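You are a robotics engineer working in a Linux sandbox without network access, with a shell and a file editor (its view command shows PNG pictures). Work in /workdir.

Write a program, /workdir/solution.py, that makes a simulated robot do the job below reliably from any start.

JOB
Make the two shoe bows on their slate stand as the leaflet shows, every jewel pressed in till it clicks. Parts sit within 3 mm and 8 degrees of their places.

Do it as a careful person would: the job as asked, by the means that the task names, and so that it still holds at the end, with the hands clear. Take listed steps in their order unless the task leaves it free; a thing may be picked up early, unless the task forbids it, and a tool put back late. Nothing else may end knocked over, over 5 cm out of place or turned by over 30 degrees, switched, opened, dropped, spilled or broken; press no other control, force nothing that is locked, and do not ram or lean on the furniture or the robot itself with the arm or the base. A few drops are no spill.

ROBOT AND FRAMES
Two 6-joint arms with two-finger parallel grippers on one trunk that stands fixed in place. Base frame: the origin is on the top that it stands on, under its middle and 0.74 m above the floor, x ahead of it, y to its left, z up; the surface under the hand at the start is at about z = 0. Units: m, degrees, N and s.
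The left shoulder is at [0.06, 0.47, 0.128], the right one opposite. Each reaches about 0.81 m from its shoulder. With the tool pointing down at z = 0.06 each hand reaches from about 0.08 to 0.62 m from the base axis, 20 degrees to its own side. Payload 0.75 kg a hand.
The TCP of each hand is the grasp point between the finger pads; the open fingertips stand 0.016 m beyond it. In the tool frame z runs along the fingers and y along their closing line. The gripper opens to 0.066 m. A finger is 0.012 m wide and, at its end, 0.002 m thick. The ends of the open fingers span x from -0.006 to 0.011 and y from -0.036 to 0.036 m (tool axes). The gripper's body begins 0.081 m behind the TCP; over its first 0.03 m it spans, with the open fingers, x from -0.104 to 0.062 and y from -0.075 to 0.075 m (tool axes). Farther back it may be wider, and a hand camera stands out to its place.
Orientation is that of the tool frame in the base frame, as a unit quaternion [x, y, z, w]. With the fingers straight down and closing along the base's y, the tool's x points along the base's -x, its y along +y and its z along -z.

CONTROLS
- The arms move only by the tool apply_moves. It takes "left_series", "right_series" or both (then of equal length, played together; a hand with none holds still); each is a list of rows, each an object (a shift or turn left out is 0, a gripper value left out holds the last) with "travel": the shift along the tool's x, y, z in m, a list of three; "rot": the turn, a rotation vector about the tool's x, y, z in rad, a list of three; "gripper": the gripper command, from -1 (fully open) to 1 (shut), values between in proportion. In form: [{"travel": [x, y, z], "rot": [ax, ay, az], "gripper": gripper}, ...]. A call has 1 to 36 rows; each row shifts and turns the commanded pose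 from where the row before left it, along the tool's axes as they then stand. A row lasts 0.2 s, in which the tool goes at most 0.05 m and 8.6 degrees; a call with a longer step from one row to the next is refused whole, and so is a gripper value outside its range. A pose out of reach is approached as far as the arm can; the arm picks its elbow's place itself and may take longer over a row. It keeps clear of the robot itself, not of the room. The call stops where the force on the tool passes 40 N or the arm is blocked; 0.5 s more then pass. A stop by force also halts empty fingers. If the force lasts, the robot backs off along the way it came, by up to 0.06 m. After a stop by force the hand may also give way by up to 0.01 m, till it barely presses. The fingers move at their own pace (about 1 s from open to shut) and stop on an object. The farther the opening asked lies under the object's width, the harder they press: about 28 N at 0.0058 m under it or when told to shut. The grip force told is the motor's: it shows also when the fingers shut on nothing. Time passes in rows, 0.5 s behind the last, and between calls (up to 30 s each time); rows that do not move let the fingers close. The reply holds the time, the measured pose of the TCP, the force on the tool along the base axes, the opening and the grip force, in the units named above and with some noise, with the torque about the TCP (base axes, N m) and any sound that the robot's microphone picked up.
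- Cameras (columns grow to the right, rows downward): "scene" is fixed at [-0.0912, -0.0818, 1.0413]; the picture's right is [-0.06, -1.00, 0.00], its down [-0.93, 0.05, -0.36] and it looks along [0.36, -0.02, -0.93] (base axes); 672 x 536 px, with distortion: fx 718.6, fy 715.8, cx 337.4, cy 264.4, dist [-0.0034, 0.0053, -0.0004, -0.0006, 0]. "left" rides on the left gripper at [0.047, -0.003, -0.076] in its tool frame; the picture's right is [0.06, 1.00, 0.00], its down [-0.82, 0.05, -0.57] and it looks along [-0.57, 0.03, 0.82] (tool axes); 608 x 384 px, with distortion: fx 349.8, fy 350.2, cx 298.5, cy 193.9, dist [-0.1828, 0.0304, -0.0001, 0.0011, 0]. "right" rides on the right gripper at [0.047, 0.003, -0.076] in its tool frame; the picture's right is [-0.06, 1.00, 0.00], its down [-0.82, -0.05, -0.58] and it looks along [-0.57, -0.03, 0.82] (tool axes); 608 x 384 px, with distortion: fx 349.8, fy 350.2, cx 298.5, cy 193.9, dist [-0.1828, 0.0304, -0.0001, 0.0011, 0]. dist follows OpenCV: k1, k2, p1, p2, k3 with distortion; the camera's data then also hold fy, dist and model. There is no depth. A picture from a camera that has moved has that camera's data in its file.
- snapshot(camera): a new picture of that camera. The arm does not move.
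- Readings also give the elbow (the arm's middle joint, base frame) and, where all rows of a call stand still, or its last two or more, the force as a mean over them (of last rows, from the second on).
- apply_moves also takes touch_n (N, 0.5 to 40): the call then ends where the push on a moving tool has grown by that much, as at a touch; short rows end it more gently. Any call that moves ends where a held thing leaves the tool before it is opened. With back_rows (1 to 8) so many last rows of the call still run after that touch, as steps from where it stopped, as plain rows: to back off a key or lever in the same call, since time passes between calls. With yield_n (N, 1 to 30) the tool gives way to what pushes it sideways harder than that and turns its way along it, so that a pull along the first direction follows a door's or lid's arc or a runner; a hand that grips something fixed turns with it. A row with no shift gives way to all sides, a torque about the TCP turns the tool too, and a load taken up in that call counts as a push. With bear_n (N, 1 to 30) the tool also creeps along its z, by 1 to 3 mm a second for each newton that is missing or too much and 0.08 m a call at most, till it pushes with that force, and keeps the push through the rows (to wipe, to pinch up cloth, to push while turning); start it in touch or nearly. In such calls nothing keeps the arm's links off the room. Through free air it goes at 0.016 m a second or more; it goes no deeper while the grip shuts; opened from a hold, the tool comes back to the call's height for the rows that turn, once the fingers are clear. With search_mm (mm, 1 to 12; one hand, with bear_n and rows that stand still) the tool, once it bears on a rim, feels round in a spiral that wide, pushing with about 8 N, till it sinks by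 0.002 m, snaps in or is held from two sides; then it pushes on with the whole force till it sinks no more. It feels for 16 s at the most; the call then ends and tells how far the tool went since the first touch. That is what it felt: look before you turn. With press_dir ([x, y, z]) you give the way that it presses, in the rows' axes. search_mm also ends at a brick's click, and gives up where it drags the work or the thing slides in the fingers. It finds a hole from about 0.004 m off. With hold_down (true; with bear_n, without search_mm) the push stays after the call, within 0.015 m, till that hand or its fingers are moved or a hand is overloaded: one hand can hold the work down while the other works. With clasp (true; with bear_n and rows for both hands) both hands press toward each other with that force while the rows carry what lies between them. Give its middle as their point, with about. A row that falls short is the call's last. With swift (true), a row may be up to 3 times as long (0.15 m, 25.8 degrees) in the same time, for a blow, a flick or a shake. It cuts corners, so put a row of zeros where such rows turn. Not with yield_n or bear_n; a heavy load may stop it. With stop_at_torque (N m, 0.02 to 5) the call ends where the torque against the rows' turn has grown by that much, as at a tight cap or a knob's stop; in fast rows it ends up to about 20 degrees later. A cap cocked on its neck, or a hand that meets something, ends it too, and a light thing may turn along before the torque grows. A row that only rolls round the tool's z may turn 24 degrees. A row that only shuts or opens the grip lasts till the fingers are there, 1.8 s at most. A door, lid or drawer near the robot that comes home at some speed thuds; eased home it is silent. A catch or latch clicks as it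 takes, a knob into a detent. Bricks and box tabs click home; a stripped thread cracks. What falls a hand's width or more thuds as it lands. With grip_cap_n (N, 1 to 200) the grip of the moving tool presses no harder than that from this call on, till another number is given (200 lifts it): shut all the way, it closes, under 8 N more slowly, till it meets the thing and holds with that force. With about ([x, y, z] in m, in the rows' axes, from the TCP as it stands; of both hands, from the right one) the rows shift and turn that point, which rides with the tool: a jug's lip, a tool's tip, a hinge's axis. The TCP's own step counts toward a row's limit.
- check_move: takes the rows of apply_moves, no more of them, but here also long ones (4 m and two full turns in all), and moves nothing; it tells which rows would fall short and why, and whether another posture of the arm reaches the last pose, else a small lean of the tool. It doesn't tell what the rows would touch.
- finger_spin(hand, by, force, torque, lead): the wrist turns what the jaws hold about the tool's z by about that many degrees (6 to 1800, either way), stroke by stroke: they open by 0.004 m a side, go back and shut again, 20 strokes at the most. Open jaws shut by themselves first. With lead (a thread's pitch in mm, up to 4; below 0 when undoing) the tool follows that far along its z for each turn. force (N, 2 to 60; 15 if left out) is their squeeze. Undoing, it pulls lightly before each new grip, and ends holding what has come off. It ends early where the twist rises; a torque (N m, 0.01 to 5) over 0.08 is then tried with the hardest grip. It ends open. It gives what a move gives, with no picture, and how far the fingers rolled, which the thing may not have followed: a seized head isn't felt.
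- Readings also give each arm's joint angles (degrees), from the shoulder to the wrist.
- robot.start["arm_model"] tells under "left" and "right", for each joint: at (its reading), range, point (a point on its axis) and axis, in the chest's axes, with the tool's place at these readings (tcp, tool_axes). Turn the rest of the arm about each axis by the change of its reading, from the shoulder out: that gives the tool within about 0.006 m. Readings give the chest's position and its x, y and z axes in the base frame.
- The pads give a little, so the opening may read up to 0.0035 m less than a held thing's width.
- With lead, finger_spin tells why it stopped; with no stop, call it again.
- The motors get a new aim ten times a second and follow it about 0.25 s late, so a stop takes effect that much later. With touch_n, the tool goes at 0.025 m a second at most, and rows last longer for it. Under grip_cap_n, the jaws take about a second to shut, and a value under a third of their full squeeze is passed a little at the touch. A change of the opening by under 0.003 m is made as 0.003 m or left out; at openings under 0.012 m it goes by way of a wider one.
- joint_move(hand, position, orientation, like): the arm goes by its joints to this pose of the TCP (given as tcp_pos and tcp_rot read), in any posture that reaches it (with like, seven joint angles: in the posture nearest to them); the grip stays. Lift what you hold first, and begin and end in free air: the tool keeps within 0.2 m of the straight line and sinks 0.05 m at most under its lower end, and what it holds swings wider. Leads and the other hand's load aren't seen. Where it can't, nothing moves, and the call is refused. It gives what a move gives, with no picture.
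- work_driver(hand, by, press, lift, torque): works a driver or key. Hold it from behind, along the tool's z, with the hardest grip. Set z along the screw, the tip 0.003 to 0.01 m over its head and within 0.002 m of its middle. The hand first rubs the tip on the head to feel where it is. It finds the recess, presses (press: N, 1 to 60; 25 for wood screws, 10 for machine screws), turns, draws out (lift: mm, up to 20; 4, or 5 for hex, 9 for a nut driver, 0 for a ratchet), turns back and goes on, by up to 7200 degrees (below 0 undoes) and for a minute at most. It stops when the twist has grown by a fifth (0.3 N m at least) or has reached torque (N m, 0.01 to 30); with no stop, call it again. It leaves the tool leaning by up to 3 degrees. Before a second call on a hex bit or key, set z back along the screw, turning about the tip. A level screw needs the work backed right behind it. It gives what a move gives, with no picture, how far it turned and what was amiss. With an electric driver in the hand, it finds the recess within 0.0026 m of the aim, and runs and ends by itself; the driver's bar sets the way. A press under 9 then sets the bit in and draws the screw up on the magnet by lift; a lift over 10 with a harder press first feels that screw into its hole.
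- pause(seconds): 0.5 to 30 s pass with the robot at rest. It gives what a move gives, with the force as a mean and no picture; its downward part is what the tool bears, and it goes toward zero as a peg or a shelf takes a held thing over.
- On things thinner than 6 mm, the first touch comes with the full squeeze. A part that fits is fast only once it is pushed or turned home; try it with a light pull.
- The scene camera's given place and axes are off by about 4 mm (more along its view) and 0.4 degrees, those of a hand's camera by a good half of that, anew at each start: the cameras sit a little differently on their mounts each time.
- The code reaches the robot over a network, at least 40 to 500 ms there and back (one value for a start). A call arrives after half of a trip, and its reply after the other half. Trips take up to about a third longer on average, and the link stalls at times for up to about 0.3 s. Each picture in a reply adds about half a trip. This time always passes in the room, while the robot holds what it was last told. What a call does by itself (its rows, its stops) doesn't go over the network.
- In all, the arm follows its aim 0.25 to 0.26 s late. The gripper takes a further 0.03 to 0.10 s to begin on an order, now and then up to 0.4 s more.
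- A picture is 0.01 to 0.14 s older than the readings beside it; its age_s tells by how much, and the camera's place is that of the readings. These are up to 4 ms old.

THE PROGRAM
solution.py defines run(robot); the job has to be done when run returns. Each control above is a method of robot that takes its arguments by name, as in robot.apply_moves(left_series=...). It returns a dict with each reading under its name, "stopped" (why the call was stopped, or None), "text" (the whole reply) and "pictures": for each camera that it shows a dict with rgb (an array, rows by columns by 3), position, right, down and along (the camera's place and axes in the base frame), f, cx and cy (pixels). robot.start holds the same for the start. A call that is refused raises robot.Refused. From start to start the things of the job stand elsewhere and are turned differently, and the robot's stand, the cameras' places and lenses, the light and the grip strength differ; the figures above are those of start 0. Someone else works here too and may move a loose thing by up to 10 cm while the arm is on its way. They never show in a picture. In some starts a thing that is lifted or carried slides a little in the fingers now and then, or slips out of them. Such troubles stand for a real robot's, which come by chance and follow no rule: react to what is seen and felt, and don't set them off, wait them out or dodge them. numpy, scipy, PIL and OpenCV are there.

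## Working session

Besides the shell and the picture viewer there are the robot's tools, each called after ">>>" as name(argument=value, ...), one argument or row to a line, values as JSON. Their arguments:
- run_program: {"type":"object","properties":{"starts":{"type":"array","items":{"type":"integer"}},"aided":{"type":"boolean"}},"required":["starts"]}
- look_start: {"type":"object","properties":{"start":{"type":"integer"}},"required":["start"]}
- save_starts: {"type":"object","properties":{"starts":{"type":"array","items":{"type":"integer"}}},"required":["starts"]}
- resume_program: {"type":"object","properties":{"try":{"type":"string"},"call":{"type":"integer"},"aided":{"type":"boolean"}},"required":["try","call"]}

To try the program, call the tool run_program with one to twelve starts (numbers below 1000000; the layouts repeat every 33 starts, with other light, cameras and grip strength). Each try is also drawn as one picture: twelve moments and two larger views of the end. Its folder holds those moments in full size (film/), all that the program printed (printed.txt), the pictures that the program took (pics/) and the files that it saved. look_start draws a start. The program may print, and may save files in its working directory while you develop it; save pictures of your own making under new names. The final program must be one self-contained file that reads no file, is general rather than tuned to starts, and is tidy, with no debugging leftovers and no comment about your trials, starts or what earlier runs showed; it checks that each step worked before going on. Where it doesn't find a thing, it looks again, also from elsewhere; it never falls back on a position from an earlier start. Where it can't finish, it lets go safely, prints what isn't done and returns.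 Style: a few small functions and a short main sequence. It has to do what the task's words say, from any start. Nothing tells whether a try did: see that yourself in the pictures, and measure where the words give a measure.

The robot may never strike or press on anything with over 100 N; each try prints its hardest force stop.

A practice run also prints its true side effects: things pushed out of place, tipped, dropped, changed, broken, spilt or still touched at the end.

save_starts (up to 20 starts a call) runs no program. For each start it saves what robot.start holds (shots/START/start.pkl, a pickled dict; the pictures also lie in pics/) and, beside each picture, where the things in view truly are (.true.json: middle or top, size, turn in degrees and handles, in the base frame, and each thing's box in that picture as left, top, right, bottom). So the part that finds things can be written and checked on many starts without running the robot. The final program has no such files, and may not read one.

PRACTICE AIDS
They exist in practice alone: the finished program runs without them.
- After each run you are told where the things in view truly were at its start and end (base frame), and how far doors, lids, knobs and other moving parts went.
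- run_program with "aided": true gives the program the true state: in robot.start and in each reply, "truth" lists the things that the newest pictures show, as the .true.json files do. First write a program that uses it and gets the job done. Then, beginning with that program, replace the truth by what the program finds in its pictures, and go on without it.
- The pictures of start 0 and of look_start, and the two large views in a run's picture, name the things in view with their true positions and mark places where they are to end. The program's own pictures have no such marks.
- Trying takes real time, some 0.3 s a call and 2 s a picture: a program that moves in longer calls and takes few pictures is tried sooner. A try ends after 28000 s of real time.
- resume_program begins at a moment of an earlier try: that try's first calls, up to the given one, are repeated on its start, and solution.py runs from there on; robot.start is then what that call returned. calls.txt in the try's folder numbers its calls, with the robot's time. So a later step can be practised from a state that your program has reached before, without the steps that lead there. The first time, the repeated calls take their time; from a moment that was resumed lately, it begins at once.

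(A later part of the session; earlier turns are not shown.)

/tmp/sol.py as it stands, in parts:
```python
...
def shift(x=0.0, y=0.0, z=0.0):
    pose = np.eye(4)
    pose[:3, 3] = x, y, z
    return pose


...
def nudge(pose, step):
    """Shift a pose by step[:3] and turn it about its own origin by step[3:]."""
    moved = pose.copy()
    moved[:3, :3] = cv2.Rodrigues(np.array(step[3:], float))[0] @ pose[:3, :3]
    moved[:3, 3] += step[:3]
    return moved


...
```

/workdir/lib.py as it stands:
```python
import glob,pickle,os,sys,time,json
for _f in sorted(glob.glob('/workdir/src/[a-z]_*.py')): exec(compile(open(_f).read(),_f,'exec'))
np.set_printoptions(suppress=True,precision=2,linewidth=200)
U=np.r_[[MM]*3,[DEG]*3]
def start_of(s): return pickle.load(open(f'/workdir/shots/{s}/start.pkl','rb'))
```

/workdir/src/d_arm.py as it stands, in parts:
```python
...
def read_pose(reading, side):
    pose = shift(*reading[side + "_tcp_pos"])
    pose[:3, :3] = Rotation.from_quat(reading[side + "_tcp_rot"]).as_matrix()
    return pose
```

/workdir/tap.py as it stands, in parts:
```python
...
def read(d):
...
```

```bash
cd /workdir && cat src/k_plan.py src/l_work.py
```

```text
# ------------------------------------------------------- choosing how to grip

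Move = namedtuple("Move", "arm start end grip width opening final")
Style = namedtuple("Style", "makeshift lean roll spare margin clearance")
EASY = Style(makeshift=False, lean=55, roll=20, spare=15 * MM, margin=1, clearance=2 * MM)
STYLES = [EASY, EASY._replace(makeshift=True), Style(True, 60, 30, 7 * MM, 0, MM),
          Style(True, 60, 37, 7 * MM, 0, -8 * MM)]
PITCHES = np.array([hand(0, 0, 0, 0, pitch) for pitch in range(0, 360, 5)])
DEPTHS = np.array([5, 3.5, 2, 0.5, -1, -2]) * MM
REGRIP = 7


def grip_pose(kind, grip, pitch, depth):
    return kind.grips[grip].frame @ PITCHES[pitch] @ shift(z=DEPTHS[depth])


class Stance:
    """A pose of a part, and the cost of holding it there by each arm, grip, pitch and depth."""

    def __init__(self, arms, kind, pose, ground, style):
        self.pose, self.onward = pose, 0
        self.cost = np.full((len(arms), len(kind.grips), len(PITCHES), len(DEPTHS)), np.inf)
        self.spin = np.zeros_like(self.cost)
        for spin, grip, pitch, lean in self.choices(kind, style):
            poses = (pose @ turn(Z, spin) @ grip_pose(kind, grip, pitch, depth) for depth in range(len(DEPTHS)))
            tips = next(poses)
            strains = np.array([arm.strain(tips) for arm in arms])
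            if strains.min() == math.inf:
                continue
            widths = np.minimum(kind.grips[grip].width + np.array([0, style.spare]), Arm.OPEN)
            for depth, tips in enumerate(chain([tips], poses)):
                if all(ground.room(tips, width, style.margin) > style.clearance for width in widths):
                    crowded = ground.room(tips, widths[1], 3) < 0
                    cost = (strains[:, None] + (2 * lean / style.lean) ** 2 + (tips[2, 1] / 0.15) ** 2
                            + 2 * crowded + (DEPTHS[0] - DEPTHS[depth:]) / (3 * MM))
                    entry = np.s_[:, grip, pitch, depth:]
                    self.spin[entry][cost < self.cost[entry]] = spin
                    self.cost[entry] = np.minimum(cost, self.cost[entry])
                    break
        self.leave, self.slack = self.cost, np.zeros(self.cost.shape, int)

    def choices(self, kind, style):
        for index, grip in enumerate(kind.grips):
            for spin in grip.turns if style.makeshift or not grip.makeshift else []:
                up = (self.pose @ turn(Z, spin) @ grip.frame)[2, :3]
                if abs(up[1]) < math.sin((style.roll - 12 * (len(grip.turns) > 2)) * DEG):
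                    leans = np.degrees(np.arccos(np.clip(-PITCHES[:, :3, 2] @ up, -1, 1)))
                    for pitch in np.flatnonzero(leans <= style.lean):
                        yield spin, index, pitch, leans[pitch]

    def allow(self, degrees):
        """Let the part be set down this far off the pose, to drop into it by itself."""
        steps = np.arange(-(degrees // 5), degrees // 5 + 1)
        costs = np.array([np.roll(self.cost, -step, axis=2) + (step / 2) ** 2 for step in steps])
        self.leave, self.slack = costs.min(0), steps[costs.argmin(0)]


def clear_spots(arms, kind, ground):
    """Level, empty spots for setting a part down, those between the two arms first."""
    radius = length(kind.cloud[:, :2]).max() + 8 * MM if isinstance(kind, Plate) else 32 * MM
    disc = np.vstack([flat(circle(ring, 60)) for ring in np.linspace(0, radius / MM, 12)])
    spots = []
    for x in (0.14, 0.11, -0.16, -0.125):
        row = np.array([(x, arms[0].foot[1, 3] + y, 0) for y in sorted(np.arange(-0.3, 0.31, 0.02), key=abs)])
        for spot in row:
            heights = ground.heights(spot + disc, 1)
            if np.ptp(heights) < MM and all(length(spot[:2] - other[:2]) > 0.1 for other in spots):
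                spots.append(spot + Z * heights.max())
    return sorted(spots, key=lambda spot: abs(spot[1] - arms[0].foot[1, 3]))[:5]


def resting_poses(kind, lean, spots):
    spins = (0, 90) if lean == 90 and kind is KNOT else (0,)
    period = 360 if lean == 90 else 360 // len(kind.turns)
    for spot, yaw, spin in product(spots, range(0, period, 30), spins):
        attitude = turn(Z, yaw) @ turn(Y, lean) @ turn(Z, spin)
        middle = carry(attitude, kind.middle)
        yield shift(*spot - (middle[0], middle[1], lowest(kind, attitude))) @ attitude


def cheapest_end(arms, kind, start, final, ground, style):
    """Where best to take a part first: to its place, or to a spot where it gets a new grip."""
    jewel = isinstance(kind, Jewel)
    ends, spots = [final], clear_spots(arms, kind, ground)
    total = lambda end: (start.cost + end.leave).min() + end.onward
    best = [] if jewel and tilt(start.pose) > 1 else [final]
    for layer, (lean, slack) in enumerate([(0, 20), (90, 10), (180, 10)] if jewel else [(0, 0), (0, 0)], 1):
        if best and total(best[0]) < REGRIP * layer + 3:
            break
        onward = np.min([end.leave + end.onward for end in ends], axis=0)
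        for pose in resting_poses(kind, lean, spots):
            ends.append(Stance(arms, kind, pose, ground, EASY._replace(makeshift=style.makeshift)))
            ends[-1].onward = REGRIP + (ends[-1].cost + onward).min()
            ends[-1].allow(slack)
            best = [min(best + ends[-1:], key=total)]
    return best[0] if best and total(best[0]) < math.inf else None


def next_move(cell, part, goal):
    """The first move on a part's way to a goal, with the roomiest grip that leads there."""
    kind, arms, ground = part.kind, cell.arms, cell.ground(without=part)
    final = Stance(arms, kind, goal, ground,
                   EASY._replace(lean=22 if isinstance(kind, Jewel) else 26, clearance=2.3 * MM))
    for style in STYLES:
        start = Stance(arms, kind, part.pose, ground, style)
        if start.cost.min() < math.inf and (end := cheapest_end(arms, kind, start, final, ground, style)):
            break
    else:
        raise Trouble(f"no way is seen to bring the {kind.name} to its place")
    entry = arm, grip, pitch, depth = np.unravel_index((start.cost + end.leave).argmin(), start.cost.shape)
    let_go = arm, grip, (pitch + end.slack[entry]) % len(PITCHES), depth
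    hold, width = grip_pose(kind, grip, pitch, depth), kind.grips[grip].width
    tips = end.pose @ turn(Z, end.spin[let_go]) @ grip_pose(kind, *let_go[1:])
    return Move(arms[arm], start.spin[entry], tips @ inverse(hold), hold, width,
                min(width + style.spare, Arm.OPEN), end is final)
# ----------------------------------------------------- measuring at close range

CROWN_SHIFT = 0.7 * MM  # by which a crown shows farther from the camera than it is


def follow(part, view, prior, pivot=None):
    """Bring a part's pose up to date with a view, and say whether it showed where it was thought."""
    kind = part.kind
    if isinstance(kind, Plate):
        fit = Fit(kind.outline, [view], part.pose, prior, (18, 10, 5, 3), pivot)
        pose, shown = fit.pose, fit.share > 0.45 and fit.matched > 15
    else:
        coarse, fine = ([Glimpse(view, part.middle, kind, blur * MM)] for blur in (0.7, 0.3))
        pose = best_shift(kind, coarse, part.pose, lattice(5 * MM, MM), -1)[1]
        score, pose = polish(kind, fine, pose, [] if kind.round else [Z], False, -1)
        shown = score > 0.6
    if shown:
        part.pose = pose
    return shown


def follow_crown(part, view):
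    """Measure by its crown where between the fingers an upright jewel sits."""
    slides = np.array(list(product(np.arange(-4.5, 4.6, 0.15), np.arange(-1, 1.1, 0.2), [0])))
    axes = level(view.tips)
    glimpse, shifts = Glimpse(view, part.middle, part.kind, 0.3 * MM), slides @ axes[:3, :3].T * MM
    scores = glimpse.score(part.kind, part.pose, shifts - CROWN_SHIFT * axes[:3, 0],
                           9.9 * MM if part.kind.round else -1) / max(0.5, glimpse.shown)
    scores -= slides ** 2 @ (0.015, 0.3, 0)
    part.pose = shift(*shifts[scores.argmax()]) @ part.pose
    return scores.max() > 0.5


def follow_load(arm, view):
    """Measure how the part sits in the fingers."""
    part = arm.load
    if isinstance(part.kind, Plate):
        part.pose = view.tips @ arm.held
        shown = follow(part, view, trust((3, 0.7, 1.5), (1, 5, 2), view.tips), view.tips[:3, 3])
    else:
        part.pose = view.tips @ shift(y=-arm.held[1, 3]) @ arm.held
        shown = follow_crown(part, view)
    if not shown:
        raise Trouble(f"the {part.kind.name} does not show in the fingers")
    arm.held = inverse(view.tips) @ part.pose


def follow_slate(cell, view, spot):
    """Measure the slate near a spot on it."""
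    view = without(view, cell.parts)
    fit = Fit(slate_outline, [view], level(cell.slate, 0), trust((1.5, 1.5, 0.8), (0.3, 0.3, 0.7)),
              (10, 5, 3), carry(cell.slate, spot))
    cell.slate = fit.pose if fit.share > 0.45 else cell.slate
    return fit.share > 0.45 or fit.sought < 15


def follow_bow(cell, bow, view, spot):
    """Measure a bow on its post, most exactly at a spot on it, and take its jewels along."""
    view = without(view, [part for part in cell.parts if isinstance(part.kind, Jewel)])
    bow.pose = level(bow.pose, BOW_FOOT * MM)
    shown = follow(bow, view, trust((2, 2, 0.8), (0.5, 0.5, 4)))
    pixel, bow.pose = view.project(carry(bow.pose, spot)), level(bow.pose, BOW_FOOT * MM)
    bow.pose[:3, 3] += view.cast(pixel, BOW_FOOT * MM + spot[2]) - carry(bow.pose, spot)
    for part in cell.parts:
        if part.place and cell.part_at(part.place.carrier) is bow:
            part.pose = cell.goal(part.place)
    return shown


def follow_post(cell, bow, view):
    """Measure where in a bow's hole the post stands, and say whether it shows there."""
    points, tangents = along(flat(oblong(4, 6), POST_TOP - 1 - BOW_FOOT), MM)
    outline = lambda eye, view: [(bow.kind.tone, points, tangents, np.cross(Z, tangents))]
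    shown = follow_bow(cell, bow, view, points.mean(0))
    fit = Fit(outline, [view], bow.pose, trust((1.5, 1.5, 0.01), (0.01, 0.01, 3)), (8, 5, 3))
    bow.post = carry(inverse(bow.pose), fit.pose[:3, 3])
    return shown and fit.share > 0.5


def follow_place(cell, place, view):
    """Measure the bow or the slate on which a place lies."""
    bow = cell.part_at(place.carrier)
    if not (follow_bow(cell, bow, view, place.offset + Z * place.entry) if bow
            else follow_slate(cell, view, place.spot)):
        raise Trouble(f"the place of the {place.kind.name} does not show where it was")


# ---------------------------------------------------------- picking and placing

SAG = 1.2 * MM  # by which the hand sinks while the fingers shut
PROBES = [(0, 0), (0, 0), (1.2, 0), (-1.2, 0), (0, 1.2), (0, -1.2)]


def approach(cell, arm, tips, width=None):
    """Carry the hand over to a pose and come down on it."""
    way = cell.way(arm, raised(tips, 32 * MM), cell.ground(without=arm.load))
    arm.swoop(tips, map(arm.angles_for, way), width)


def hover(cell, spot):
    """Bring a hand over a spot on the slate, open across the bows, and give its arm."""
    poses = [hand(*spot, heading(cell.slate[:, 0]) + yaw, pitch) for yaw in (90, -90) for pitch in (0, 10, -10, 20, -20)]
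    arm, tips = min(product(cell.arms, poses), key=lambda way: way[0].strain(way[1]) + (5 * way[1][2, 0]) ** 2)
    cell.use(arm)
    approach(cell, arm, raised(tips, 30 * MM), Arm.OPEN)
    return arm


def lower(arm, tips, height, within):
    """Line up this far over a pose and sink onto it."""
    arm.settle(raised(tips, height), within)
    arm.descend(arm.here[2, 3] - tips[2, 3])


def let_go(arm, opening):
    arm.grip(opening)
    arm.load = None
    arm.lift(35 * MM)


def pick(cell, part, move):
    arm = move.arm
    cell.use(arm)
    part.pose = part.pose @ turn(Z, move.start)
    tips = part.pose @ move.grip
    approach(cell, arm, raised(tips, np.clip(0.012 - cell.ground().room(tips, Arm.OPEN, 3), 0.025, 0.05)), Arm.OPEN)
    if not follow(part, cell.bare(arm.picture(), part.middle, MM), trust((3, 3, 1), (1.5, 1.5, 3)), part.middle):
        raise Trouble(f"the {part.kind.name} is no longer where it was seen")
    arm.grip(move.opening)
    tips = raised(part.pose @ move.grip, SAG)
    clear = np.clip(-cell.ground(without=part).room(tips, move.opening, 3), 14 * MM, 35 * MM)
    lower(arm, tips, clear, MM)
    arm.grip(0)
    if not -3.5 * MM < arm.width - move.width < (4.5 if isinstance(part.kind, Plate) else 1.5) * MM:
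        let_go(arm, move.opening)
        raise Trouble(f"the fingers did not close squarely on the {part.kind.name}")
    slip = difference(inverse(part.pose @ move.grip) @ arm.here, np.eye(4)) * (1, 0, 1, 0, 1, 0)
    arm.load, arm.held = part, inverse(move.grip @ nudge(np.eye(4), slip))
    arm.lift(clear + 8 * MM)


def set_down(cell, arm, pose, opening):
    """Rest the load at a pose, or let it drop into the nearest way of lying, and look at it."""
    part, ground = arm.load, cell.ground(without=arm.load)
    part.pose = raised(pose, -ground.above(carry(pose, part.kind.cloud), 0))
    tips = part.pose @ inverse(arm.held)
    approach(cell, arm, raised(tips, 8 * MM))
    lower(arm, tips, 8 * MM, 2 * MM)
    let_go(arm, opening)
    if isinstance(part.kind, Jewel):
        spot = part.middle
        score, found = find_jewel([part.kind], [cell.bare(view, spot) for view in cell.close_ups(spot)],
                                  spot, ground, True)
        if score < 0.7:
            raise Trouble(f"the {part.kind.name} did not stay where it was set down")
        part.pose = found.pose


def look_at_work(cell, arm, place):
    """Measure the load and its place in one picture."""
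    view = arm.picture()
    follow_load(arm, view)
    follow_place(cell, place, view)
    return view


def align(cell, arm, place, stand, within):
    """Hold the load at a pose in its place's frame, by what the camera shows of both."""
    for _ in range(3):
        arm.settle(cell.goal(place) @ stand @ inverse(arm.held), within)
        look_at_work(cell, arm, place)
        miss = difference(arm.load.pose, cell.goal(place) @ stand)
        if length(miss[:2]) < 1.4 * within and length(miss[3:]) < 2 * DEG:
            return


def entered(cell, arm, place):
    """How far the load's foot is below the top of its post or ring."""
    return cell.goal(place)[2, 3] + place.entry - (arm.here @ arm.held)[2, 3]


def thread(cell, arm, place):
    """Lower a tail or bow over its post, and say whether it has gone on."""
    arm.descend(5 * MM - entered(cell, arm, place))
    look_at_work(cell, arm, place)
    if entered(cell, arm, place) < 2.2 * MM:
        return False
    arm.descend(place.entry - entered(cell, arm, place))
    return True


def rest_on_top(cell, arm, place):
    """Learn from a jewel's resting on its post or ring how high it sits in the fingers."""
    eye, crown = (arm.here @ arm.mount)[:3, 3], carry(arm.here @ arm.held, 13 * MM * Z)
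    slide = (eye - crown) / (eye - crown)[2] * entered(cell, arm, place)
    arm.held = inverse(arm.here) @ shift(*slide) @ arm.here @ arm.held


def feel_height(cell, arm, place, stand):
    """Touch the top of the post or ring with the jewel, a little to one side."""
    tips = cell.goal(place) @ stand @ inverse(arm.held)
    arm.settle(shift(*level(tips)[:3, 1] * 4.5 * MM) @ tips, 1.2 * MM)
    arm.touch(-entered(cell, arm, place) - MM)
    rest_on_top(cell, arm, place)
    look_at_work(cell, arm, place)


def snap_in(cell, arm, place):
    """Lower a jewel into its place and press on it, and say whether it has gone in."""
    inside = lambda: entered(cell, arm, place) > 1.1 * MM
    arm.touch(MM - entered(cell, arm, place))
    if not inside():
        if entered(cell, arm, place) < 0:
            rest_on_top(cell, arm, place)
        look_at_work(cell, arm, place)
        if length(difference(arm.load.pose, cell.goal(place))[:2]) < MM:
            arm.press(12, 1.5 * MM)
    if not inside():
        return False
    if not arm.snaps:
        arm.press(24, place.entry - entered(cell, arm, place) + 2 * MM)
    return True


def press_from_above(arm, part):
    """Press a jewel home with the tips of the shut fingers."""
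    tips = arm.here
    tips[:3, 3] = carry(part.pose, 16 * MM * Z)
    arm.grip(0)
    arm.settle(raised(tips, 5 * MM + 6 * MM * abs(tips[2, 0])), 0.8 * MM)
    arm.touch(3 * MM)
    arm.press(32, 4 * MM)
    let_go(arm, 0)


def insert(cell, arm, place, stand):
    """Try the load at its place, and then a little to each side, till it goes in."""
    plate = isinstance(place.kind, Plate)
    if not plate:
        feel_height(cell, arm, place, stand)
    for x, y in PROBES:
        align(cell, arm, place, shift(x * MM, y * MM) @ stand, 0.6 * MM)
        if (thread if plate else snap_in)(cell, arm, place):
            return
        arm.lift(8 * MM)
    raise Trouble(f"the {place.kind.name} does not go in")


def seat(cell, arm, place, move):
    """Put the load in its place, pressed in if it is a jewel, and check that it sits there."""
    part = arm.load
    stand = shift(z=place.entry + 4 * MM) @ turn(Z, heading((inverse(cell.goal(place)) @ move.end)[:, 0]))
    approach(cell, arm, cell.goal(place) @ raised(stand, 12 * MM) @ inverse(arm.held))
    align(cell, arm, place, raised(stand, 12 * MM), 3 * MM)
    arm.snaps = 0
    try:
        insert(cell, arm, place, stand)
    except Trouble:
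        if not (arm.snaps or arm.load and entered(cell, arm, place) > 2.2 * MM):
            raise
    part.pose = cell.goal(place)
    if arm.snaps:
        part.place, place.clicked = place, True
    let_go(arm, move.opening)
    arm.grip(Arm.OPEN)
    if not (part.place or confirm(cell, arm, part, place)):
        raise Trouble(f"the {part.kind.name} does not sit in its place")


def plate_sits(cell, arm, part, place):
    view, part.pose = arm.picture(), cell.goal(place)
    shown = follow(part, view, trust(2, (3, 3, 4)))
    miss = difference(part.pose, cell.goal(place))
    return (shown and length(miss[:3]) < 4 * MM and length(miss[3:5]) < 4 * DEG
            and (part.kind is TAIL or follow_post(cell, part, view)))


def jewel_sits(cell, arm, part, place):
    """Whether a jewel stands in its place and clicks home under a push, unless it has before."""
    view, arm.snaps = arm.picture(), 0
    follow_place(cell, place, view)
    part.pose = cell.goal(place)
    if not follow(part, view, None) or length((part.pose - cell.goal(place))[:2, 3]) > 2.2 * MM:
        return False
    part.pose[:2, 3] = (part.pose + cell.goal(place))[:2, 3] / 2
    press_from_above(arm, part)
    place.clicked |= arm.snaps > 0
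    return place.clicked


def confirm(cell, arm, part, place):
    """Count a part under the open hand as placed, if it proves to sit in its place."""
    if (plate_sits if isinstance(part.kind, Plate) else jewel_sits)(cell, arm, part, place):
        part.place = place
    return part.place is place


def bring(cell, part, place):
    """Take a part to its place, setting it down on the way as often as a new grip is needed."""
    if part.lies_at(cell.goal(place)) and confirm(cell, hover(cell, part.middle), part, place):
        return
    for _ in range(6):
        move = next_move(cell, part, cell.goal(place))
        pick(cell, part, move)
        place.clicked = False
        if move.final:
            return seat(cell, move.arm, place, move)
        set_down(cell, move.arm, move.end, move.opening)
    raise Trouble(f"the {part.kind.name} does not come to lie as it should")
```

```bash
cd /workdir && cat src/m_job.py src/z_main.py; cat main_dev.py; cat dev.py; cat ev.sh lg.sh; cat t_vw.py t_st.py; cat /tmp/a0; ps aux | grep python | head
```

```text
# -------------------------------------------------------------------- the job

ATTEMPTS = 14


def next_pair(cell, step):
    """The part and place to deal with next in a step, pairing them from right to left."""
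    pairs = []
    for kind in KINDS:
        loose = sorted((part for part in cell.parts if part.kind is kind and not part.place),
                       key=lambda part: part.middle[1])
        places = [place for place in step if place.kind is kind and not cell.part_at(place)]
        for part, place in product(loose, places):
            if part.lies_at(cell.goal(place)):
                return part, place
        pairs += zip(loose, places)
    if not pairs:
        raise Trouble(f"a {next(place for place in step if not cell.part_at(place)).kind.name} is not to be seen")
    side = cell.active.sign
    return min(pairs, key=lambda pair: (pair[0].middle[2] < SLATE_TOP * MM, tilt(pair[0].pose) > 25,
                                        -side * pair[0].middle[1]))


def open_step(cell, steps):
    """The first step that is not done. Jewels near which a pop was heard count as loose."""
    for arm in cell.arms:
        for spot, part in product(arm.pops, cell.parts):
            if isinstance(part.kind, Jewel) and part.gap(spot) < 30 * MM:
                part.place = None
        arm.pops.clear()
    return next((step for step in steps if not all(map(cell.part_at, step))), None)


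def assemble(cell, steps):
    for _ in range(30):
        step = open_step(cell, steps)
        if not step:
            return
        bring(cell, *next_pair(cell, step))
    raise Trouble("the jewels keep coming loose")


def put_away(cell, arm):
    """Set the load down on a clear spot."""
    arm.lift(30 * MM)
    part = arm.load
    for spot, yaw in product(clear_spots(cell.arms, part.kind, cell.ground(without=part)), (0, 45, -45, 90, -90)):
        pose = turn(Z, yaw) @ arm.here @ arm.held
        pose = shift(*spot - carry(pose, part.kind.middle)) @ pose
        if arm.strain(pose @ inverse(arm.held)) < 6:
            return set_down(cell, arm, pose, Arm.OPEN)


def free_hand(cell):
    """Empty the working hand, and lift it clear."""
    arm = cell.active
    if arm.load and arm.width > 8 * MM:
        with suppress(Trouble):
            put_away(cell, arm)
    if arm.load or arm.here[2, 3] < 0.1:
        let_go(arm, min(arm.width + 10 * MM, Arm.OPEN))


def look_round(cell, attempt):
    """Look the whole table over, from other angles each time, and find every part."""
    views = cell.survey((0, 20, -20)[attempt % 3])
    cell.find_slate(views)
    for bow in cell.parts:
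        if bow.place and bow.kind in (RED, BLUE):
            for view in nearest_views(views, bow.middle, 2):
                follow_bow(cell, bow, view, bow.kind.middle)
    cell.take_stock(views)


def bow_angle(cell, bow):
    """Look how many degrees a bow stands askew on its post."""
    spot = bow.middle
    for view in cell.look(cell.nearer_arm(spot), spot, 0.09, 0, -10):
        if follow_slate(cell, view, bow.place.spot) and follow_bow(cell, bow, view, bow.kind.middle):
            return heading((inverse(cell.goal(bow.place)) @ bow.pose)[:, 0])
    raise Trouble(f"the {bow.kind.name} does not show on its post")


def straighten(cell, bow, angle):
    """Turn a bow back by an angle, by shutting the fingers round an outer jewel from one side."""
    outer = [part.place for part in cell.parts if part.kind is YELLOW and part.place.carrier is bow.place]
    place = max(outer, key=lambda place: abs(place.spot[1]))
    arm = hover(cell, cell.goal(place)[:3, 3])
    follow_place(cell, place, arm.picture())
    tips = arm.here
    tips[:3, 3] = carry(bow.pose @ turn(Z, -angle - math.copysign(0.6, angle)), place.offset + 8 * MM * Z)
    arm.grip(40 * MM)
    lower(arm, tips, 14 * MM, 0.6 * MM)
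    arm.grip(0)
    let_go(arm, 34 * MM)


def square_up(cell, bow):
    for _ in range(3):
        angle = bow_angle(cell, bow)
        if abs(angle) < 1.8:
            return
        straighten(cell, bow, angle)
def do_job(cell, steps, attempt):
    free_hand(cell)
    look_round(cell, attempt)
    assemble(cell, steps)
    for place in steps[1]:
        square_up(cell, cell.part_at(place))
        assemble(cell, steps)


def run(robot):
    cell, steps = Cell(robot), leaflet_steps()
    for attempt in range(ATTEMPTS):
        try:
            do_job(cell, steps, attempt)
            print("Both bows stand on the slate, and every jewel has clicked home.")
            break
        except Trouble as trouble:
            print(f"Trouble: {trouble}.")
    else:
        left = [place.kind.name for step in steps for place in step if not cell.part_at(place)]
        print(f"Not done: {', '.join(left) or 'setting the bows square'}.")
    with suppress(Trouble):
        free_hand(cell)
    with suppress(Trouble):
        cell.rest(cell.active)
import sys; sys.path.insert(0,'/workdir')
from dev import *
ST['help']=True
lib.ATTEMPTS=16
inject(.55,KINDS,11)
run=harness(lib.run)
"""Development harness: logging wrappers round the final code."""
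import lib,functools,traceback,pickle,os,time
from lib import *
from tap import Tap
out=open('log.txt','w',1);ST={'robot':None,'o':None,'cell':None}
def P(*a): print('%3d'%ST['robot'].n,*a,file=out)
def fmt(pose): return '[%.1f %.1f %.1f y%.1f t%.1f]'%(*pose[:3,3]/MM,heading(pose[:,0]),tilt(pose))
def truth(spot,word=''):
    T=ST['robot'].last or []
    for t in T+list(getattr(ST['robot'],'seen',{}).values()):
        if 'slate' in t['name'] and ST['o'] is None: ST['o']=np.array([*t['centre'][:2],0])
    T=[t for t in T if word in t['name']]
    if not T or ST['o'] is None: return ''
    t=min(T,key=lambda t:length(t['centre']-ST['o']-spot))
    return 'T%s y%d t%d'%(np.rint((t['centre']-ST['o'])/MM).astype(int),t['yaw'],t['tilt'])
WORD={TAIL:'tail',RED:'glitter',BLUE:'glitter',KNOT:'knot',GREEN:'round',YELLOW:'round'}
def tr(part): return truth(part.middle,WORD[part.kind])
def wrap(owner,name,after=None,before=None):
    fn=getattr(owner,name)
    @functools.wraps(fn)
    def w(*a,**k):
        t=time.process_time()
        if before: before(*a,**k)
        r=fn(*a,**k);ST['dt']=time.process_time()-t
        if after: after(r,*a,**k)
        return r
    setattr(owner,name,w)
def keep(key): 
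    def f(r,*a,**k): ST[key]=r if r is not None else a[0]
    return f
wrap(lib.Fit,'__init__',keep('fit'));wrap(lib,'polish',keep('pol'))
def q(part): return 'sh%.2f/%d'%(ST['fit'].share,ST['fit'].matched) if isinstance(part.kind,Plate) else 'sc%.2f'%ST['pol'][0]
wrap(lib,'follow',lambda r,part,*a:P('    follow',part.kind.name,r,q(part),'d',difference(part.pose,ST['was'])/U,fmt(part.pose),tr(part)),lambda part,*a:ST.update(was=part.pose))
wrap(lib,'follow_place',lambda r,cell,place,view:P('    place',fmt(cell.goal(place)),'' if place.carrier else 'sh%.2f/%d'%(ST['fit'].share,ST['fit'].matched),'MISS',((cell.active.load.pose[:3,3]-cell.goal(place)[:3,3])/MM) if cell.active.load else ''))
wrap(lib.Arm,'swoop',lambda r,arm,goal,*a,**k:P('      swoop',difference(arm.here,goal)/U,'el%.0f'%arm.link.angles(arm.read)[2]))
wrap(lib.Arm,'sink',lambda r,arm,d,**k:P('      sink %.1f'%(d/MM),arm.here[:3,3]/MM,'F',arm.force))
wrap(lib.Arm,'grip',lambda r,arm,w:P('      grip %.1f -> %.1f'%(w/MM,arm.width/MM),arm.here[:3,3]/MM,'F',arm.force))
wrap(lib.Arm,'picture',lambda r,arm:ST.update(pics=ST.get('pics',0)+1) or P('      pic',ST['pics']))
wrap(lib,'next_move',lambda m,cell,part,goal:P('MOVE',part.kind.name,fmt(part.pose),m.arm.side,'final' if m.final else 'stage',fmt(m.end),'lean %.0f -> %.0f'%(180-tilt(part.pose@turn(Z,m.start)@m.grip),180-tilt(m.end@m.grip)),'grip',m.grip[:3,3]/MM,'%.1fs'%ST['dt']))
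wrap(lib,'pick',lambda r,cell,part,m:P('  picked; tips in part',inverse(m.arm.held)[:3,3]/MM))
def tb(cell,place):
    T=[t for t in ST['robot'].last or [] if 'slate' in t['name']]
    return (truth(place.carrier.spot,'glitter') if place.carrier else '')+(' slate %s y%d'%(((np.array(T[0]['centre'])-ST['o'])[:2]/MM).round(),T[0]['yaw']) if T and ST['o'] is not None else '')
def after_snap(r,cell,arm,place):
    P('  snap_in',r,'snaps',arm.snaps,'entered %.1f'%(entered(cell,arm,place)/MM))
    if r and arm.snaps and ST.get('bias'):
        h=arm.held;eye,crown=(arm.here@arm.mount)[:3,3],carry(arm.here@h,13*MM*Z)
        arm.held=inverse(arm.here)@shift(*(eye-crown)/(eye-crown)[2]*(entered(cell,arm,place)-place.entry))@arm.here@h
        try:
            v=look_at_work(cell,arm,place);P('  BIAS',place.kind.name,level(v.tips)[:3,:3].T@(arm.load.pose[:3,3]-cell.goal(place)[:3,3])/MM,tr(arm.load),tb(cell,place))
        except Trouble: pass
wrap(lib,'thread',lambda r,c,a,p:P('  thread',r,'entered %.1f'%(entered(c,a,p)/MM)));wrap(lib,'snap_in',after_snap);wrap(lib,'press_from_above',lambda r,a,p:P('  TOPPRESS',a.snaps))
wrap(lib.Arm,'press',lambda r,a,*k:P('     press',k[0],'peak',ST['peak'],'->',a.here[:3,3]/MM,a.force,'snaps',a.snaps),lambda *a:ST.update(peak=np.zeros(3)))
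wrap(lib.Arm,'note',lambda r,a,x:ST.update(peak=max(ST.get('peak',Z*0),a.force,key=lambda f:f[2])))
wrap(lib.Arm,'touch',lambda r,a,d:P('     touch: moved',(a.here-ST['t0'])[:3,3]/MM,a.force),lambda a,d:ST.update(t0=a.here))
wrap(lib.Arm,'lift',lambda r,a,d:P('     lift: moved',(a.here-ST['t0'])[:3,3]/MM),lambda a,d:ST.update(t0=a.here))
wrap(lib,'rest_on_top',before=lambda c,a,p:P('     REST dz %.1f'%(entered(c,a,p)/MM)))
wrap(lib,'follow_crown',lambda r,part,v:P('    crown',r,'d',level(v.tips)[:3,:3].T@(part.pose-ST['was'])[:3,3]/MM,fmt(part.pose),tr(part)),lambda part,*a:ST.update(was=part.pose))
wrap(lib,'follow_post',lambda r,c,b,v:P('    post',r,b.post/MM,'sh%.2f'%ST['fit'].share))
wrap(lib,'bow_angle',lambda r,c,b:P('ANGLE',b.kind.name,'%.1f'%r,tr(b)))
wrap(lib.Cell,'find_slate',lambda r,c,v:P('SLATE',fmt(c.slate)))
wrap(lib,'seat',lambda r,cell,arm,place,m:P('DONE',place.kind.name,tr(cell.part_at(place)),tb(cell,place)) or dump(cell))
wrap(lib,'find_jewel',lambda r,kinds,views,spot,g,tipped:tipped and P('   tipped?',spot/MM,'%.2f'%r[0],r[1].kind.name,fmt(r[1].pose),tr(r[1])))
wrap(lib.Cell,'take_stock',lambda r,cell,v:P('STOCK %.0fs'%ST['dt'],'missing',[k.name for k in cell.missing()],*['\n      %s %s'%(p.kind.name,fmt(p.pose)) for p in cell.parts if not p.place]) or dump(cell))
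wrap(lib.Body,'learn',lambda r,*a:r or P('learn failed'))
wrap(lib.Trouble,'__init__',lambda r,s,*a:P('TROUBLE',*a))
def dump(cell):
    S=dict(n=ST['robot'].n,o=ST['o'],slate=cell.slate,active=cell.arms.index(cell.active),arms=[{k:v for k,v in a.__dict__.items() if k not in('robot','link','load','sightings','paper')} for a in cell.arms],
      parts=[(KINDS.index(p.kind),p.pose,p.post,None if not p.place else tuple(p.place.spot)+(KINDS.index(p.kind),)) for p in cell.parts])
    pickle.dump(S,open('state_%d.pkl'%S['n'],'wb'))
def restore(cell,steps,file):
    S=pickle.load(open(file,'rb'));cell.slate=S['slate'];cell.active=cell.arms[S['active']];ST['o']=S['o']
    for a,d in zip(cell.arms,S['arms']): a.__dict__.update(d);a.taught=True
    for k,pose,post,pl in S['parts']:
        p=Part(KINDS[k],pose);p.post=post;cell.parts.append(p)
        if pl: p.place=[x for s in steps for x in s if x.kind is p.kind and length(x.spot-pl[:3])<1e-3][0];p.place.clicked=True
SF=open('samples.pkl','wb')
def vrec(v): return dict(pic=v.number,pose=v.pose,tips=v.tips,tint=v.tint,width=v.width,free=np.packbits(v.free>0),meta=v.meta)
def sample(tag,part,view,*a):
    pickle.dump(dict(tag=tag,n=ST['robot'].n,view=vrec(view),kind=KINDS.index(part.kind),guess=part.pose,args=a,truth=ST['robot'].last,o=ST['o'],caller=sys._getframe(4 if tag=='follow' else 3).f_code.co_name),SF);SF.flush()
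wrap(lib,'follow',before=lambda part,view,*a:sample('follow',part,view,*a))
wrap(lib,'follow_crown',before=lambda part,view:sample('crown',part,view))
def psample(cell,place,view):
    pickle.dump(dict(tag='place',n=ST['robot'].n,view=vrec(view),kind=KINDS.index(place.kind),guess=cell.goal(place),slate=cell.slate,spot=place.spot,carrier=bool(place.carrier),parts=[(KINDS.index(p.kind),p.pose) for p in cell.parts],load=cell.active.load.pose if cell.active.load else None,truth=ST['robot'].last,o=ST['o'],caller='place'),SF);SF.flush()
wrap(lib,'follow_place',before=psample)
def numbered(r,v,picture,width): v.meta={k:x for k,x in picture.items() if k!='rgb'};v.number=ST.get('pics',0)+1
wrap(lib.View,'__init__',numbered)
wrap(lib,'confirm',lambda r,cell,arm,part,place:P('  confirm',r,tr(part)) or r and dump(cell))
wrap(lib,'hover',lambda r,cell,spot:P('HOVER',r.side,fmt(r.here)))
wrap(lib,'find_plate',lambda r,kind,*a:r and P('   plate',kind.name,fmt(r.pose),tr(r)))
wrap(lib,'strange_spots',lambda r,*a:P('   strange',*[(s/MM).round().astype(int) for s in r]))
wrap(lib.Arm,'note',lambda r,a,x:x.get('heard') and x['heard']!='snap' and P('HEARD',x['heard']))
def stock_dump(cell,views):
    dump(cell);pickle.dump(dict(views=[vrec(v) for v in views],truth=list(ST['robot'].seen.values()),drop=ST.get('drop')),open('views_%d.pkl'%ST['robot'].n,'wb'))
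    os.rename('state_%d.pkl'%ST['robot'].n,'before_%d.pkl'%ST['robot'].n)
wrap(lib.Cell,'take_stock',before=stock_dump)
wrap(lib.Cell,'survey',before=lambda *a:ST['robot'].seen.clear())
def help_find(r,cell,views):
    """practice only: where the search failed, say so and try the true spot"""
    truth(Z)
    if not ST.get('help') or ST['o'] is None: return
    for t in list(ST['robot'].seen.values()):
        spot=t['centre']-ST['o']
        if ('round' in t['name'] or 'knot' in t['name']) and cell.missing() and not any(length(p.middle-spot)<.008 for p in cell.parts):
            P('MISSED',t['name'],spot/MM,t['tilt']);cell.find_tipped(views,[spot]);dump(cell)
wrap(lib.Cell,'take_stock',help_find)
def inject(chance,kinds,most=99,seed=None):
    """practice only: drop the load at a random moment"""
    rng=np.random.default_rng(seed);send=lib.Arm.send;ST['left']=most
    def arm_it(r,cell,part,m):
        ST['fuse']=None
        if part.kind in kinds and ST['left']>0 and rng.random()<chance: ST['fuse']=int(rng.integers(5,55))
    wrap(lib,'pick',arm_it)
    def faulty(arm,aims,width=None,**k):
        if not arm.load or ST.get('fuse') is None or width is not None: return send(arm,aims,width,**k)
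        if len(aims)<=ST['fuse']:
            ST['fuse']-=len(aims)+2;ST['fuse']=max(ST['fuse'],0);return send(arm,aims,width,**k)
        n,ST['fuse']=ST['fuse'],None;ST['left']-=1
        if n: send(arm,aims[:n],give=.2)
        part,arm.load=arm.load,None
        send(arm,aims[n:n+3],min(arm.width+.014,.066),give=.2);ST['drop']=KINDS.index(part.kind)
        P('DROP',part.kind.name,'hand',fmt(arm.here));raise Trouble('dropped on purpose')
    lib.Arm.send=faulty
def harness(main):
    def run(robot):
        ST['robot']=robot=Tap(robot);t=time.time()
        try: main(robot)
        except Exception: P('CRASH',traceback.format_exc())
        P('END real %.0fs cpu %.0fs'%(time.time()-t,time.process_time()))
    return run
#!/bin/bash
grep -E "TROUBLE|CRASH|END|TOPPRESS|ANGLE|DROP|MISSED|HEARD|HOVER|confirm|stage|False|STOCK|DONE" $1/log.txt | grep -v "on purpose" | awk -v a=${2:-0} -v b=${3:-99999} '$1+0>=a && $1+0<=b' | sed 's/  */ /g; s/slate \[.*//; s/grip \[.*//' | cut -c1-130
#!/bin/bash
# lg.sh dir from to
awk -v a=$2 -v b=$3 '$1+0>=a && $1+0<=b && $1 ~ /^[0-9]+$/' $1/log.txt | sed 's/  */ /g' | grep -v ' pic ' | cut -c1-150
"""t_vw.py dir [n ...]: offline take_stock on dumped views"""
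import os,sys
d=os.path.abspath(sys.argv[1]);os.makedirs('/tmp/scratch%d'%os.getpid(),exist_ok=True);os.chdir('/tmp/scratch%d'%os.getpid());sys.path.insert(0,'/workdir')
from dev import *
from smp import view_of
class R: pass
r=R();r.start=pickle.load(open(d+'/tap.pkl','rb'));r.n=0;r.last=None;r.seen={};ST['robot']=r
N=list(map(int,sys.argv[2:])) or sorted(int(f.split('_')[-1][:-4]) for f in glob.glob(d+'/views_*.pkl'))
def setup(n):
    cell=Cell(r);steps=leaflet_steps();restore(cell,steps,d+'/before_%d.pkl'%n)
    D=pickle.load(open(d+'/views_%d.pkl'%n,'rb'));V=[view_of(d,x) for x in D['views']];r.last=D['truth'];return cell,V
if __name__=='__main__':
  for n in N:
    cell,V=setup(n);cu=[];sc=[];t0=time.process_time();jn=cell.jewel_near
    cell.close_ups=lambda spot:cu.append(spot) or V
    def near(k,v,s,t):
        x=jn(k,v,s,t)
        if t and x[0]>.5: sc.append('%.2f%s'%(x[0],'*' if err(x[1])<5 else '@%d,%d'%tuple(x[1].middle[:2]/MM)))
        elif t: sc.append('.')
        return x
    def err(p):
        k=p.kind;ce=carry(p.pose,np.array([0,-.0235,.0046]) if k is TAIL else Z*(.006 if isinstance(k,Plate) else .008))
        return min(length(t['centre']-ST['o']-ce) for t in r.last if WORD[k] in t['name'])/MM
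    cell.jewel_near=near;cell.take_stock(V)
    print(n,'missing',[k.name for k in cell.missing()],'bad',['%s %.0fmm'%(p.kind.name,err(p)) for p in cell.parts if err(p)>3],'|',*sc,'%.0fs'%(time.process_time()-t0),flush=True)
from ds import *
def tkind(t): return KNOT if 'knot' in t['name'] else (GREEN if t['size'][0]<.016 else YELLOW) if 'round' in t['name'] else TAIL if 'tail' in t['name'] else (BLUE if t['centre'][1]>0 else RED) if 'glitter' in t['name'] else None
for n in ALL[int(sys.argv[1])::2]:
    D=load(n);V=[v for v in D['V'] if v.tag!='odd'];t0=time.time()
    c=Cell.__new__(Cell);c.arms=list(D['B'].values());c.slate=np.eye(4);c.parts=[];cu=[]
    c.close_ups=lambda spot:cu.append(spot) or V;sc=[];jn=c.jewel_near;c.jewel_near=lambda k,v,s,t:(lambda r:(t and sc.append('%.2f'%r[0]),r)[1])(jn(k,v,s,t))
    c.find_slate(V);c.take_stock(V);out=[]
    for p in c.parts:
        k=p.kind;ce=carry(p.pose,np.array([0,-.0235,.0046]) if k is TAIL else Z*(.006 if isinstance(k,Plate) else .008))
        t=min([t for t in D['T'] if tkind(t) is k],key=lambda t:length(t['centre']-ce));e=length(t['centre']-ce)/MM
        if e>2.6 or abs(tilt(p.pose)-t['tilt'])>3 or t['tilt']>3: out.append('%s:%.0fmm t%.0f/%d'%(k.name[:3],e,tilt(p.pose),t['tilt']))
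    print(n,'slate',(c.slate[:2,3]/MM).round(1),'missing',[k.name for k in c.missing()],'closeups',len(cu),*out,'|',*sc,'%.0fs'%(time.time()-t0),flush=True)
550 missing [] bad [] | . . . . . . 0.55@231,7 . . 0.71@-248,451 . 0.81@-190,451 . . 0.87@79,96 . . . . . . 0.58@-54,-448 . . . . . . 1.65* 156s
612 missing [] bad [] | 0.56@-23,60 0.67@-23,-61 . 0.54@44,44 . . . 0.51@244,-108 . 0.60@-161,447 . 0.79@-247,439 . 0.90* . . . . . . . . . . . . 1.45* 159s
666 missing [] bad [] | . 0.59@-22,-60 0.54@-23,60 . . . . . . 0.54@-175,447 0.74@-260,446 . . 0.89* . . . 0.54@208,33 . . . . . . . . 1.64* 172s
agent     7174  0.0  0.0   4320  2672 ?        S    02:33   0:00 grep python
```

```bash
cd /workdir && kill 7039; ./ev.sh runs/020_start12 500 2000 | tail -60; grep -n "refused" runs/020_start12/log.txt | head -3; cat ed.py
```

```text
510 DROP knot jewel hand [6.5 86.1 62.8 y-90.3 t175.5]
564 STOCK 33s missing [] 
564 MOVE knot jewel [45.1 -100.9 37.6 y-3.2 t128.8] right stage [140.0 58.7 21.5 y90.0 t95.0] lean 4 -> 30 
572 TROUBLE the fingers did not close squarely on the knot jewel
626 STOCK 86s missing [] 
626 TROUBLE no way is seen to bring the knot jewel to its place
678 STOCK 105s missing [] 
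678 MOVE knot jewel [76.7 93.2 26.0 y-74.8 t180.0] left stage [140.0 192.6 25.0 y180.0 t100.0] lean 30 -> 50 
697 MOVE knot jewel [140.7 195.4 24.2 y1.1 t90.0] right stage [-160.8 -14.8 0.1 y120.0 t10.0] lean 50 -> 30 
706 DROP knot jewel hand [142.1 189.0 37.2 y-94.3 t130.8]
753 STOCK 25s missing [] 
753 MOVE knot jewel [44.4 95.4 38.1 y-19.3 t131.0] left stage [140.0 192.6 21.5 y-90.0 t95.0] lean 12 -> 30 
755 follow knot jewel False sc0.45 d [0. 0. 0. 0. 0. 0.] [44.4 95.4 38.1 y160.7 t131.0] T[143 188 24] y176 t90
755 TROUBLE the knot jewel is no longer where it was seen
801 STOCK 176s missing [] 
801 MOVE knot jewel [143.2 195.7 24.0 y-2.0 t90.0] right stage [-160.8 -14.8 0.1 y120.0 t10.0] lean 50 -> 30 
814 DROP knot jewel hand [-162.4 -12.3 21.6 y30.3 t150.4]
860 STOCK 78s missing [] 
860 MOVE knot jewel [-149.8 -0.3 16.0 y120.5 t180.0] right stage [136.5 179.7 25.0 y-30.0 t100.0] lean 40 -> 40 
862 TROUBLE the right arm fell short
928 STOCK 122s missing [] 
928 MOVE knot jewel [-149.3 -0.2 16.0 y-60.2 t180.0] right stage [136.5 179.7 25.0 y-30.0 t100.0] lean 40 -> 40 
930 TROUBLE the right arm fell short
976 STOCK 85s missing [] 
976 MOVE knot jewel [-149.3 -0.2 16.0 y-60.2 t180.0] right stage [136.5 179.7 25.0 y-30.0 t100.0] lean 40 -> 40 
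978 TROUBLE the right arm fell short
1024 STOCK 79s missing [] 
1024 MOVE knot jewel [-149.5 -0.3 16.0 y-60.2 t180.0] right stage [136.5 179.7 25.0 y-30.0 t100.0] lean 40 -> 40 
1026 TROUBLE the right arm fell short
1029 END real 4140s cpu 985s
def sub(f,a,b,n=1):
    p='/workdir/'+(f if '.' in f else 'src/'+f+'.py');s=open(p).read()
    assert s.count(a)>=1 and (n==0 or s.count(a)==n),(f,s.count(a),a[:60])
    open(p,'w').write(s.replace(a,b))
def between(f,a,b,new):
    """replace from the start of a up to the start of b (or the end)"""
    p='/workdir/'+(f if '.' in f else 'src/'+f+'.py');s=open(p).read()
    assert s.count(a)==1,(f,s.count(a),a)
    i=s.index(a);j=len(s) if b is None else s.index(b,i+1)
    open(p,'w').write(s[:i]+new+s[j:])
```

```bash
cd /workdir && cat tap.py; python3 - <<'P'
import tap,numpy as np
np.set_printoptions(precision=3,suppress=True)
L=tap.read('runs/020_start12')
print(len(L))
for i in range(860,866):
    r=L[i]
    print(i,type(r), [ (k if not isinstance(k,(dict,list)) else type(k)) for k in r][:5])
P
sed -n 860,864p runs/020_start12/calls.txt | cut -c1-300
```

```text
"""Development only: record calls for offline replay."""
import pickle,glob,os,copy
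import numpy as np
def strip(r):
    r=dict(r)
    if r.get('pictures'): r['pictures']={c:{k:v for k,v in p.items() if k!='rgb'} for c,p in r['pictures'].items()}
    return r
class Tap:
    def __init__(s,robot):
        s._r=robot;s.start=robot.start;s.Refused=robot.Refused;s.f=open('tap.pkl','wb');s.n=0;s.seen={};s.last=None
        pickle.dump(robot.start,s.f);s.f.flush();s.last=robot.start.get('truth')
    def __getattr__(s,name):
        fn=getattr(s._r,name)
        def call(**kw):
            try: r=fn(**kw)
            except s.Refused as e:
                pickle.dump((name,kw,str(e)),s.f);s.f.flush();raise
            s.n+=1;pickle.dump((name,kw,strip(r)),s.f);s.f.flush()
            if r.get('truth'):
                s.last=r['truth']
                if r.get('pictures'):
                    for t in r['truth']: s.seen[t['name'],tuple(np.round(np.array(t['centre'])*1000).astype(int))]=dict(t,centre=np.array(t['centre']))
            return r
        return call
def read(d):
    import cv2
    f=open(d+'/tap.pkl','rb');st=pickle.load(f);L=[]
    while True:
        try: L.append(pickle.load(f))
        except Exception: break
    fs=sorted([f for f in glob.glob(d+'/pics/*.png') if not os.path.basename(f).startswith('000_')],key=lambda f:int(os.path.basename(f).split('_')[0]))
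    k=0
    for name,kw,r in L:
        if isinstance(r,dict) and r.get('pictures'):
            for c,p in r['pictures'].items():
                if k<len(fs): p['file']=fs[k];k+=1
    return st,L
def withrgb(p):
    import cv2
    return dict(p,rgb=cv2.imread(p['file'])[...,::-1].copy())
class End(BaseException): pass
class Replay:
    class Refused(Exception): pass
    def __init__(s,d): s.start,s.L=read(d);s.n=0;s.last=s.start.get('truth');s.file=None
    def __getattr__(s,name):
        def call(**kw):
            if s.n>=len(s.L): raise End('log over')
            n,k,r=s.L[s.n]
            if n!=name or (name=='snapshot' and k!=kw) or (name=='apply_moves' and set(k)!=set(kw)): raise End(f'call {s.n}: {name} {list(kw)} but log has {n} {list(k)}')
            s.n+=1
            if isinstance(r,str): raise s.Refused(r)
            if r.get('truth'): s.last=r['truth']
            if r.get('pictures'):
                s.file=list(r['pictures'].values())[0]['file'];r=dict(r,pictures={c:withrgb(p) for c,p in r['pictures'].items()})
            return r
        return call
2
860 1936.4 s snapshot
861 1953.0 s apply_moves
862 1954.0 s joint_move
863 1955.0 s apply_moves
864 1956.6 s apply_movesTraceback (most recent call last):
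  File "<stdin>", line 6, in <module>
IndexError: tuple index out of range
```

```bash
cd /workdir && python3 - <<'P'
import tap,numpy as np,lib
from lib import *
np.set_printoptions(precision=3,suppress=True)
st,L=tap.read('runs/020_start12')
for i in range(859,863):
    n,k,r=L[i]
    print(i,n,r['text'][:700] if isinstance(r,dict) else r)
n,k,r=L[859]
pose=read_pose(r,'right')
n,k,r=L[860]
for row in k['right_series']:
    pose=pose@nudge(np.eye(4),row['travel']+row['rot']);print(pose[:3,3],pose[:3,2],(pose@shift(z=-.2))[:3,3])
P
```

```text
859 snapshot taken
860 apply_moves time_s: 1953.0
left_tcp_pos: [0.2577, 0.408, 0.2135]
left_tcp_rot: [-0.003, 1.0, -0.011, -0.007]
left_ft_force: [0.2, -0.2, -0.7]
left_wrist_torque: [0.01, 0.02, -0.01]
left_width: 0.066
left_grasp_force: 0.1
left_joint angles: [16.0, -28.6, 0.0, 119.9, 1.5, 89.2, 16.4]
left_elbow: [-0.0281, 0.495, 0.42]
right_tcp_pos: [0.1252, -0.0744, 0.0725]
right_tcp_rot: [0.847, -0.466, 0.18, -0.183]
right_ft_force: [-0.7, 4.3, -1.3]
right_wrist_torque: [-0.1, -0.01, -0.06]
right_width: 0.066
right_grasp_force: 0.1
right_joint angles: [94.6, 11.4, 0.0, 111.9, -35.9, 55.8, -7.2]
right_elbow: [0.0509, -0.353, 0.4101]
right hand out of reach, approached as far as the arm can: row 22 (row 22: the arm would 
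861 joint_move time_s: 1954.0
left_tcp_pos: [0.2577, 0.408, 0.2135]
left_tcp_rot: [-0.003, 1.0, -0.011, -0.007]
left_ft_force: [0.1, -0.2, 0.1]
left_wrist_torque: [-0.02, -0.02, 0.01]
left_width: 0.066
left_grasp_force: 0.2
left_joint angles: [16.0, -28.6, 0.0, 119.9, 1.5, 89.2, 16.4]
left_elbow: [-0.0281, 0.495, 0.42]
right_tcp_pos: [0.1249, -0.0791, 0.0723]
right_tcp_rot: [0.849, -0.463, 0.186, -0.172]
right_ft_force: [0.6, -0.8, -2.1]
right_wrist_torque: [0.1, 0.01, 0.04]
right_width: 0.066
right_grasp_force: 0.1
right_joint angles: [94.7, 11.3, 0.0, 111.8, -35.3, 57.1, -8.4]
right_elbow: [0.05, -0.3531, 0.4099]
chest position: [0.0, -0.0001, 0.128]
chest axes: [[1.0, 0.0, 0.0], [0.0, 1.0, 0.0], [0.0, 0
862 apply_moves time_s: 1955.0
left_tcp_pos: [0.2577, 0.408, 0.2135]
left_tcp_rot: [-0.003, 1.0, -0.011, -0.007]
left_ft_force: [-0.4, -0.2, -0.3]
left_mean force: [-0.04, -0.03, 0.11]
left_wrist_torque: [0.0, 0.0, -0.02]
left_width: 0.066
left_grasp_force: 0.0
left_joint angles: [16.0, -28.6, 0.0, 119.9, 1.5, 89.2, 16.4]
left_elbow: [-0.0281, 0.495, 0.42]
right_tcp_pos: [0.1248, -0.0789, 0.0725]
right_tcp_rot: [0.849, -0.463, 0.186, -0.172]
right_ft_force: [0.3, -1.8, -1.1]
right_mean force: [0.18, -0.62, -1.21]
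right_wrist_torque: [0.08, -0.01, 0.05]
right_width: 0.066
right_grasp_force: 0.1
right_joint angles: [94.7, 11.3, 0.0, 111.8, -35.2, 57.1, -8.5]
right_elbow: [0.05, -0.3531, 0.4099]
right joints aTraceback (most recent call last):
  File "<stdin>", line 9, in <module>
  File "/workdir/src/d_arm.py", line 170, in read_pose
    pose = shift(*reading[side + "_tcp_pos"])
                  ~~~~~~~^^^^^^^^^^^^^^^^^^^
KeyError: 'right_tcp_pos'
```

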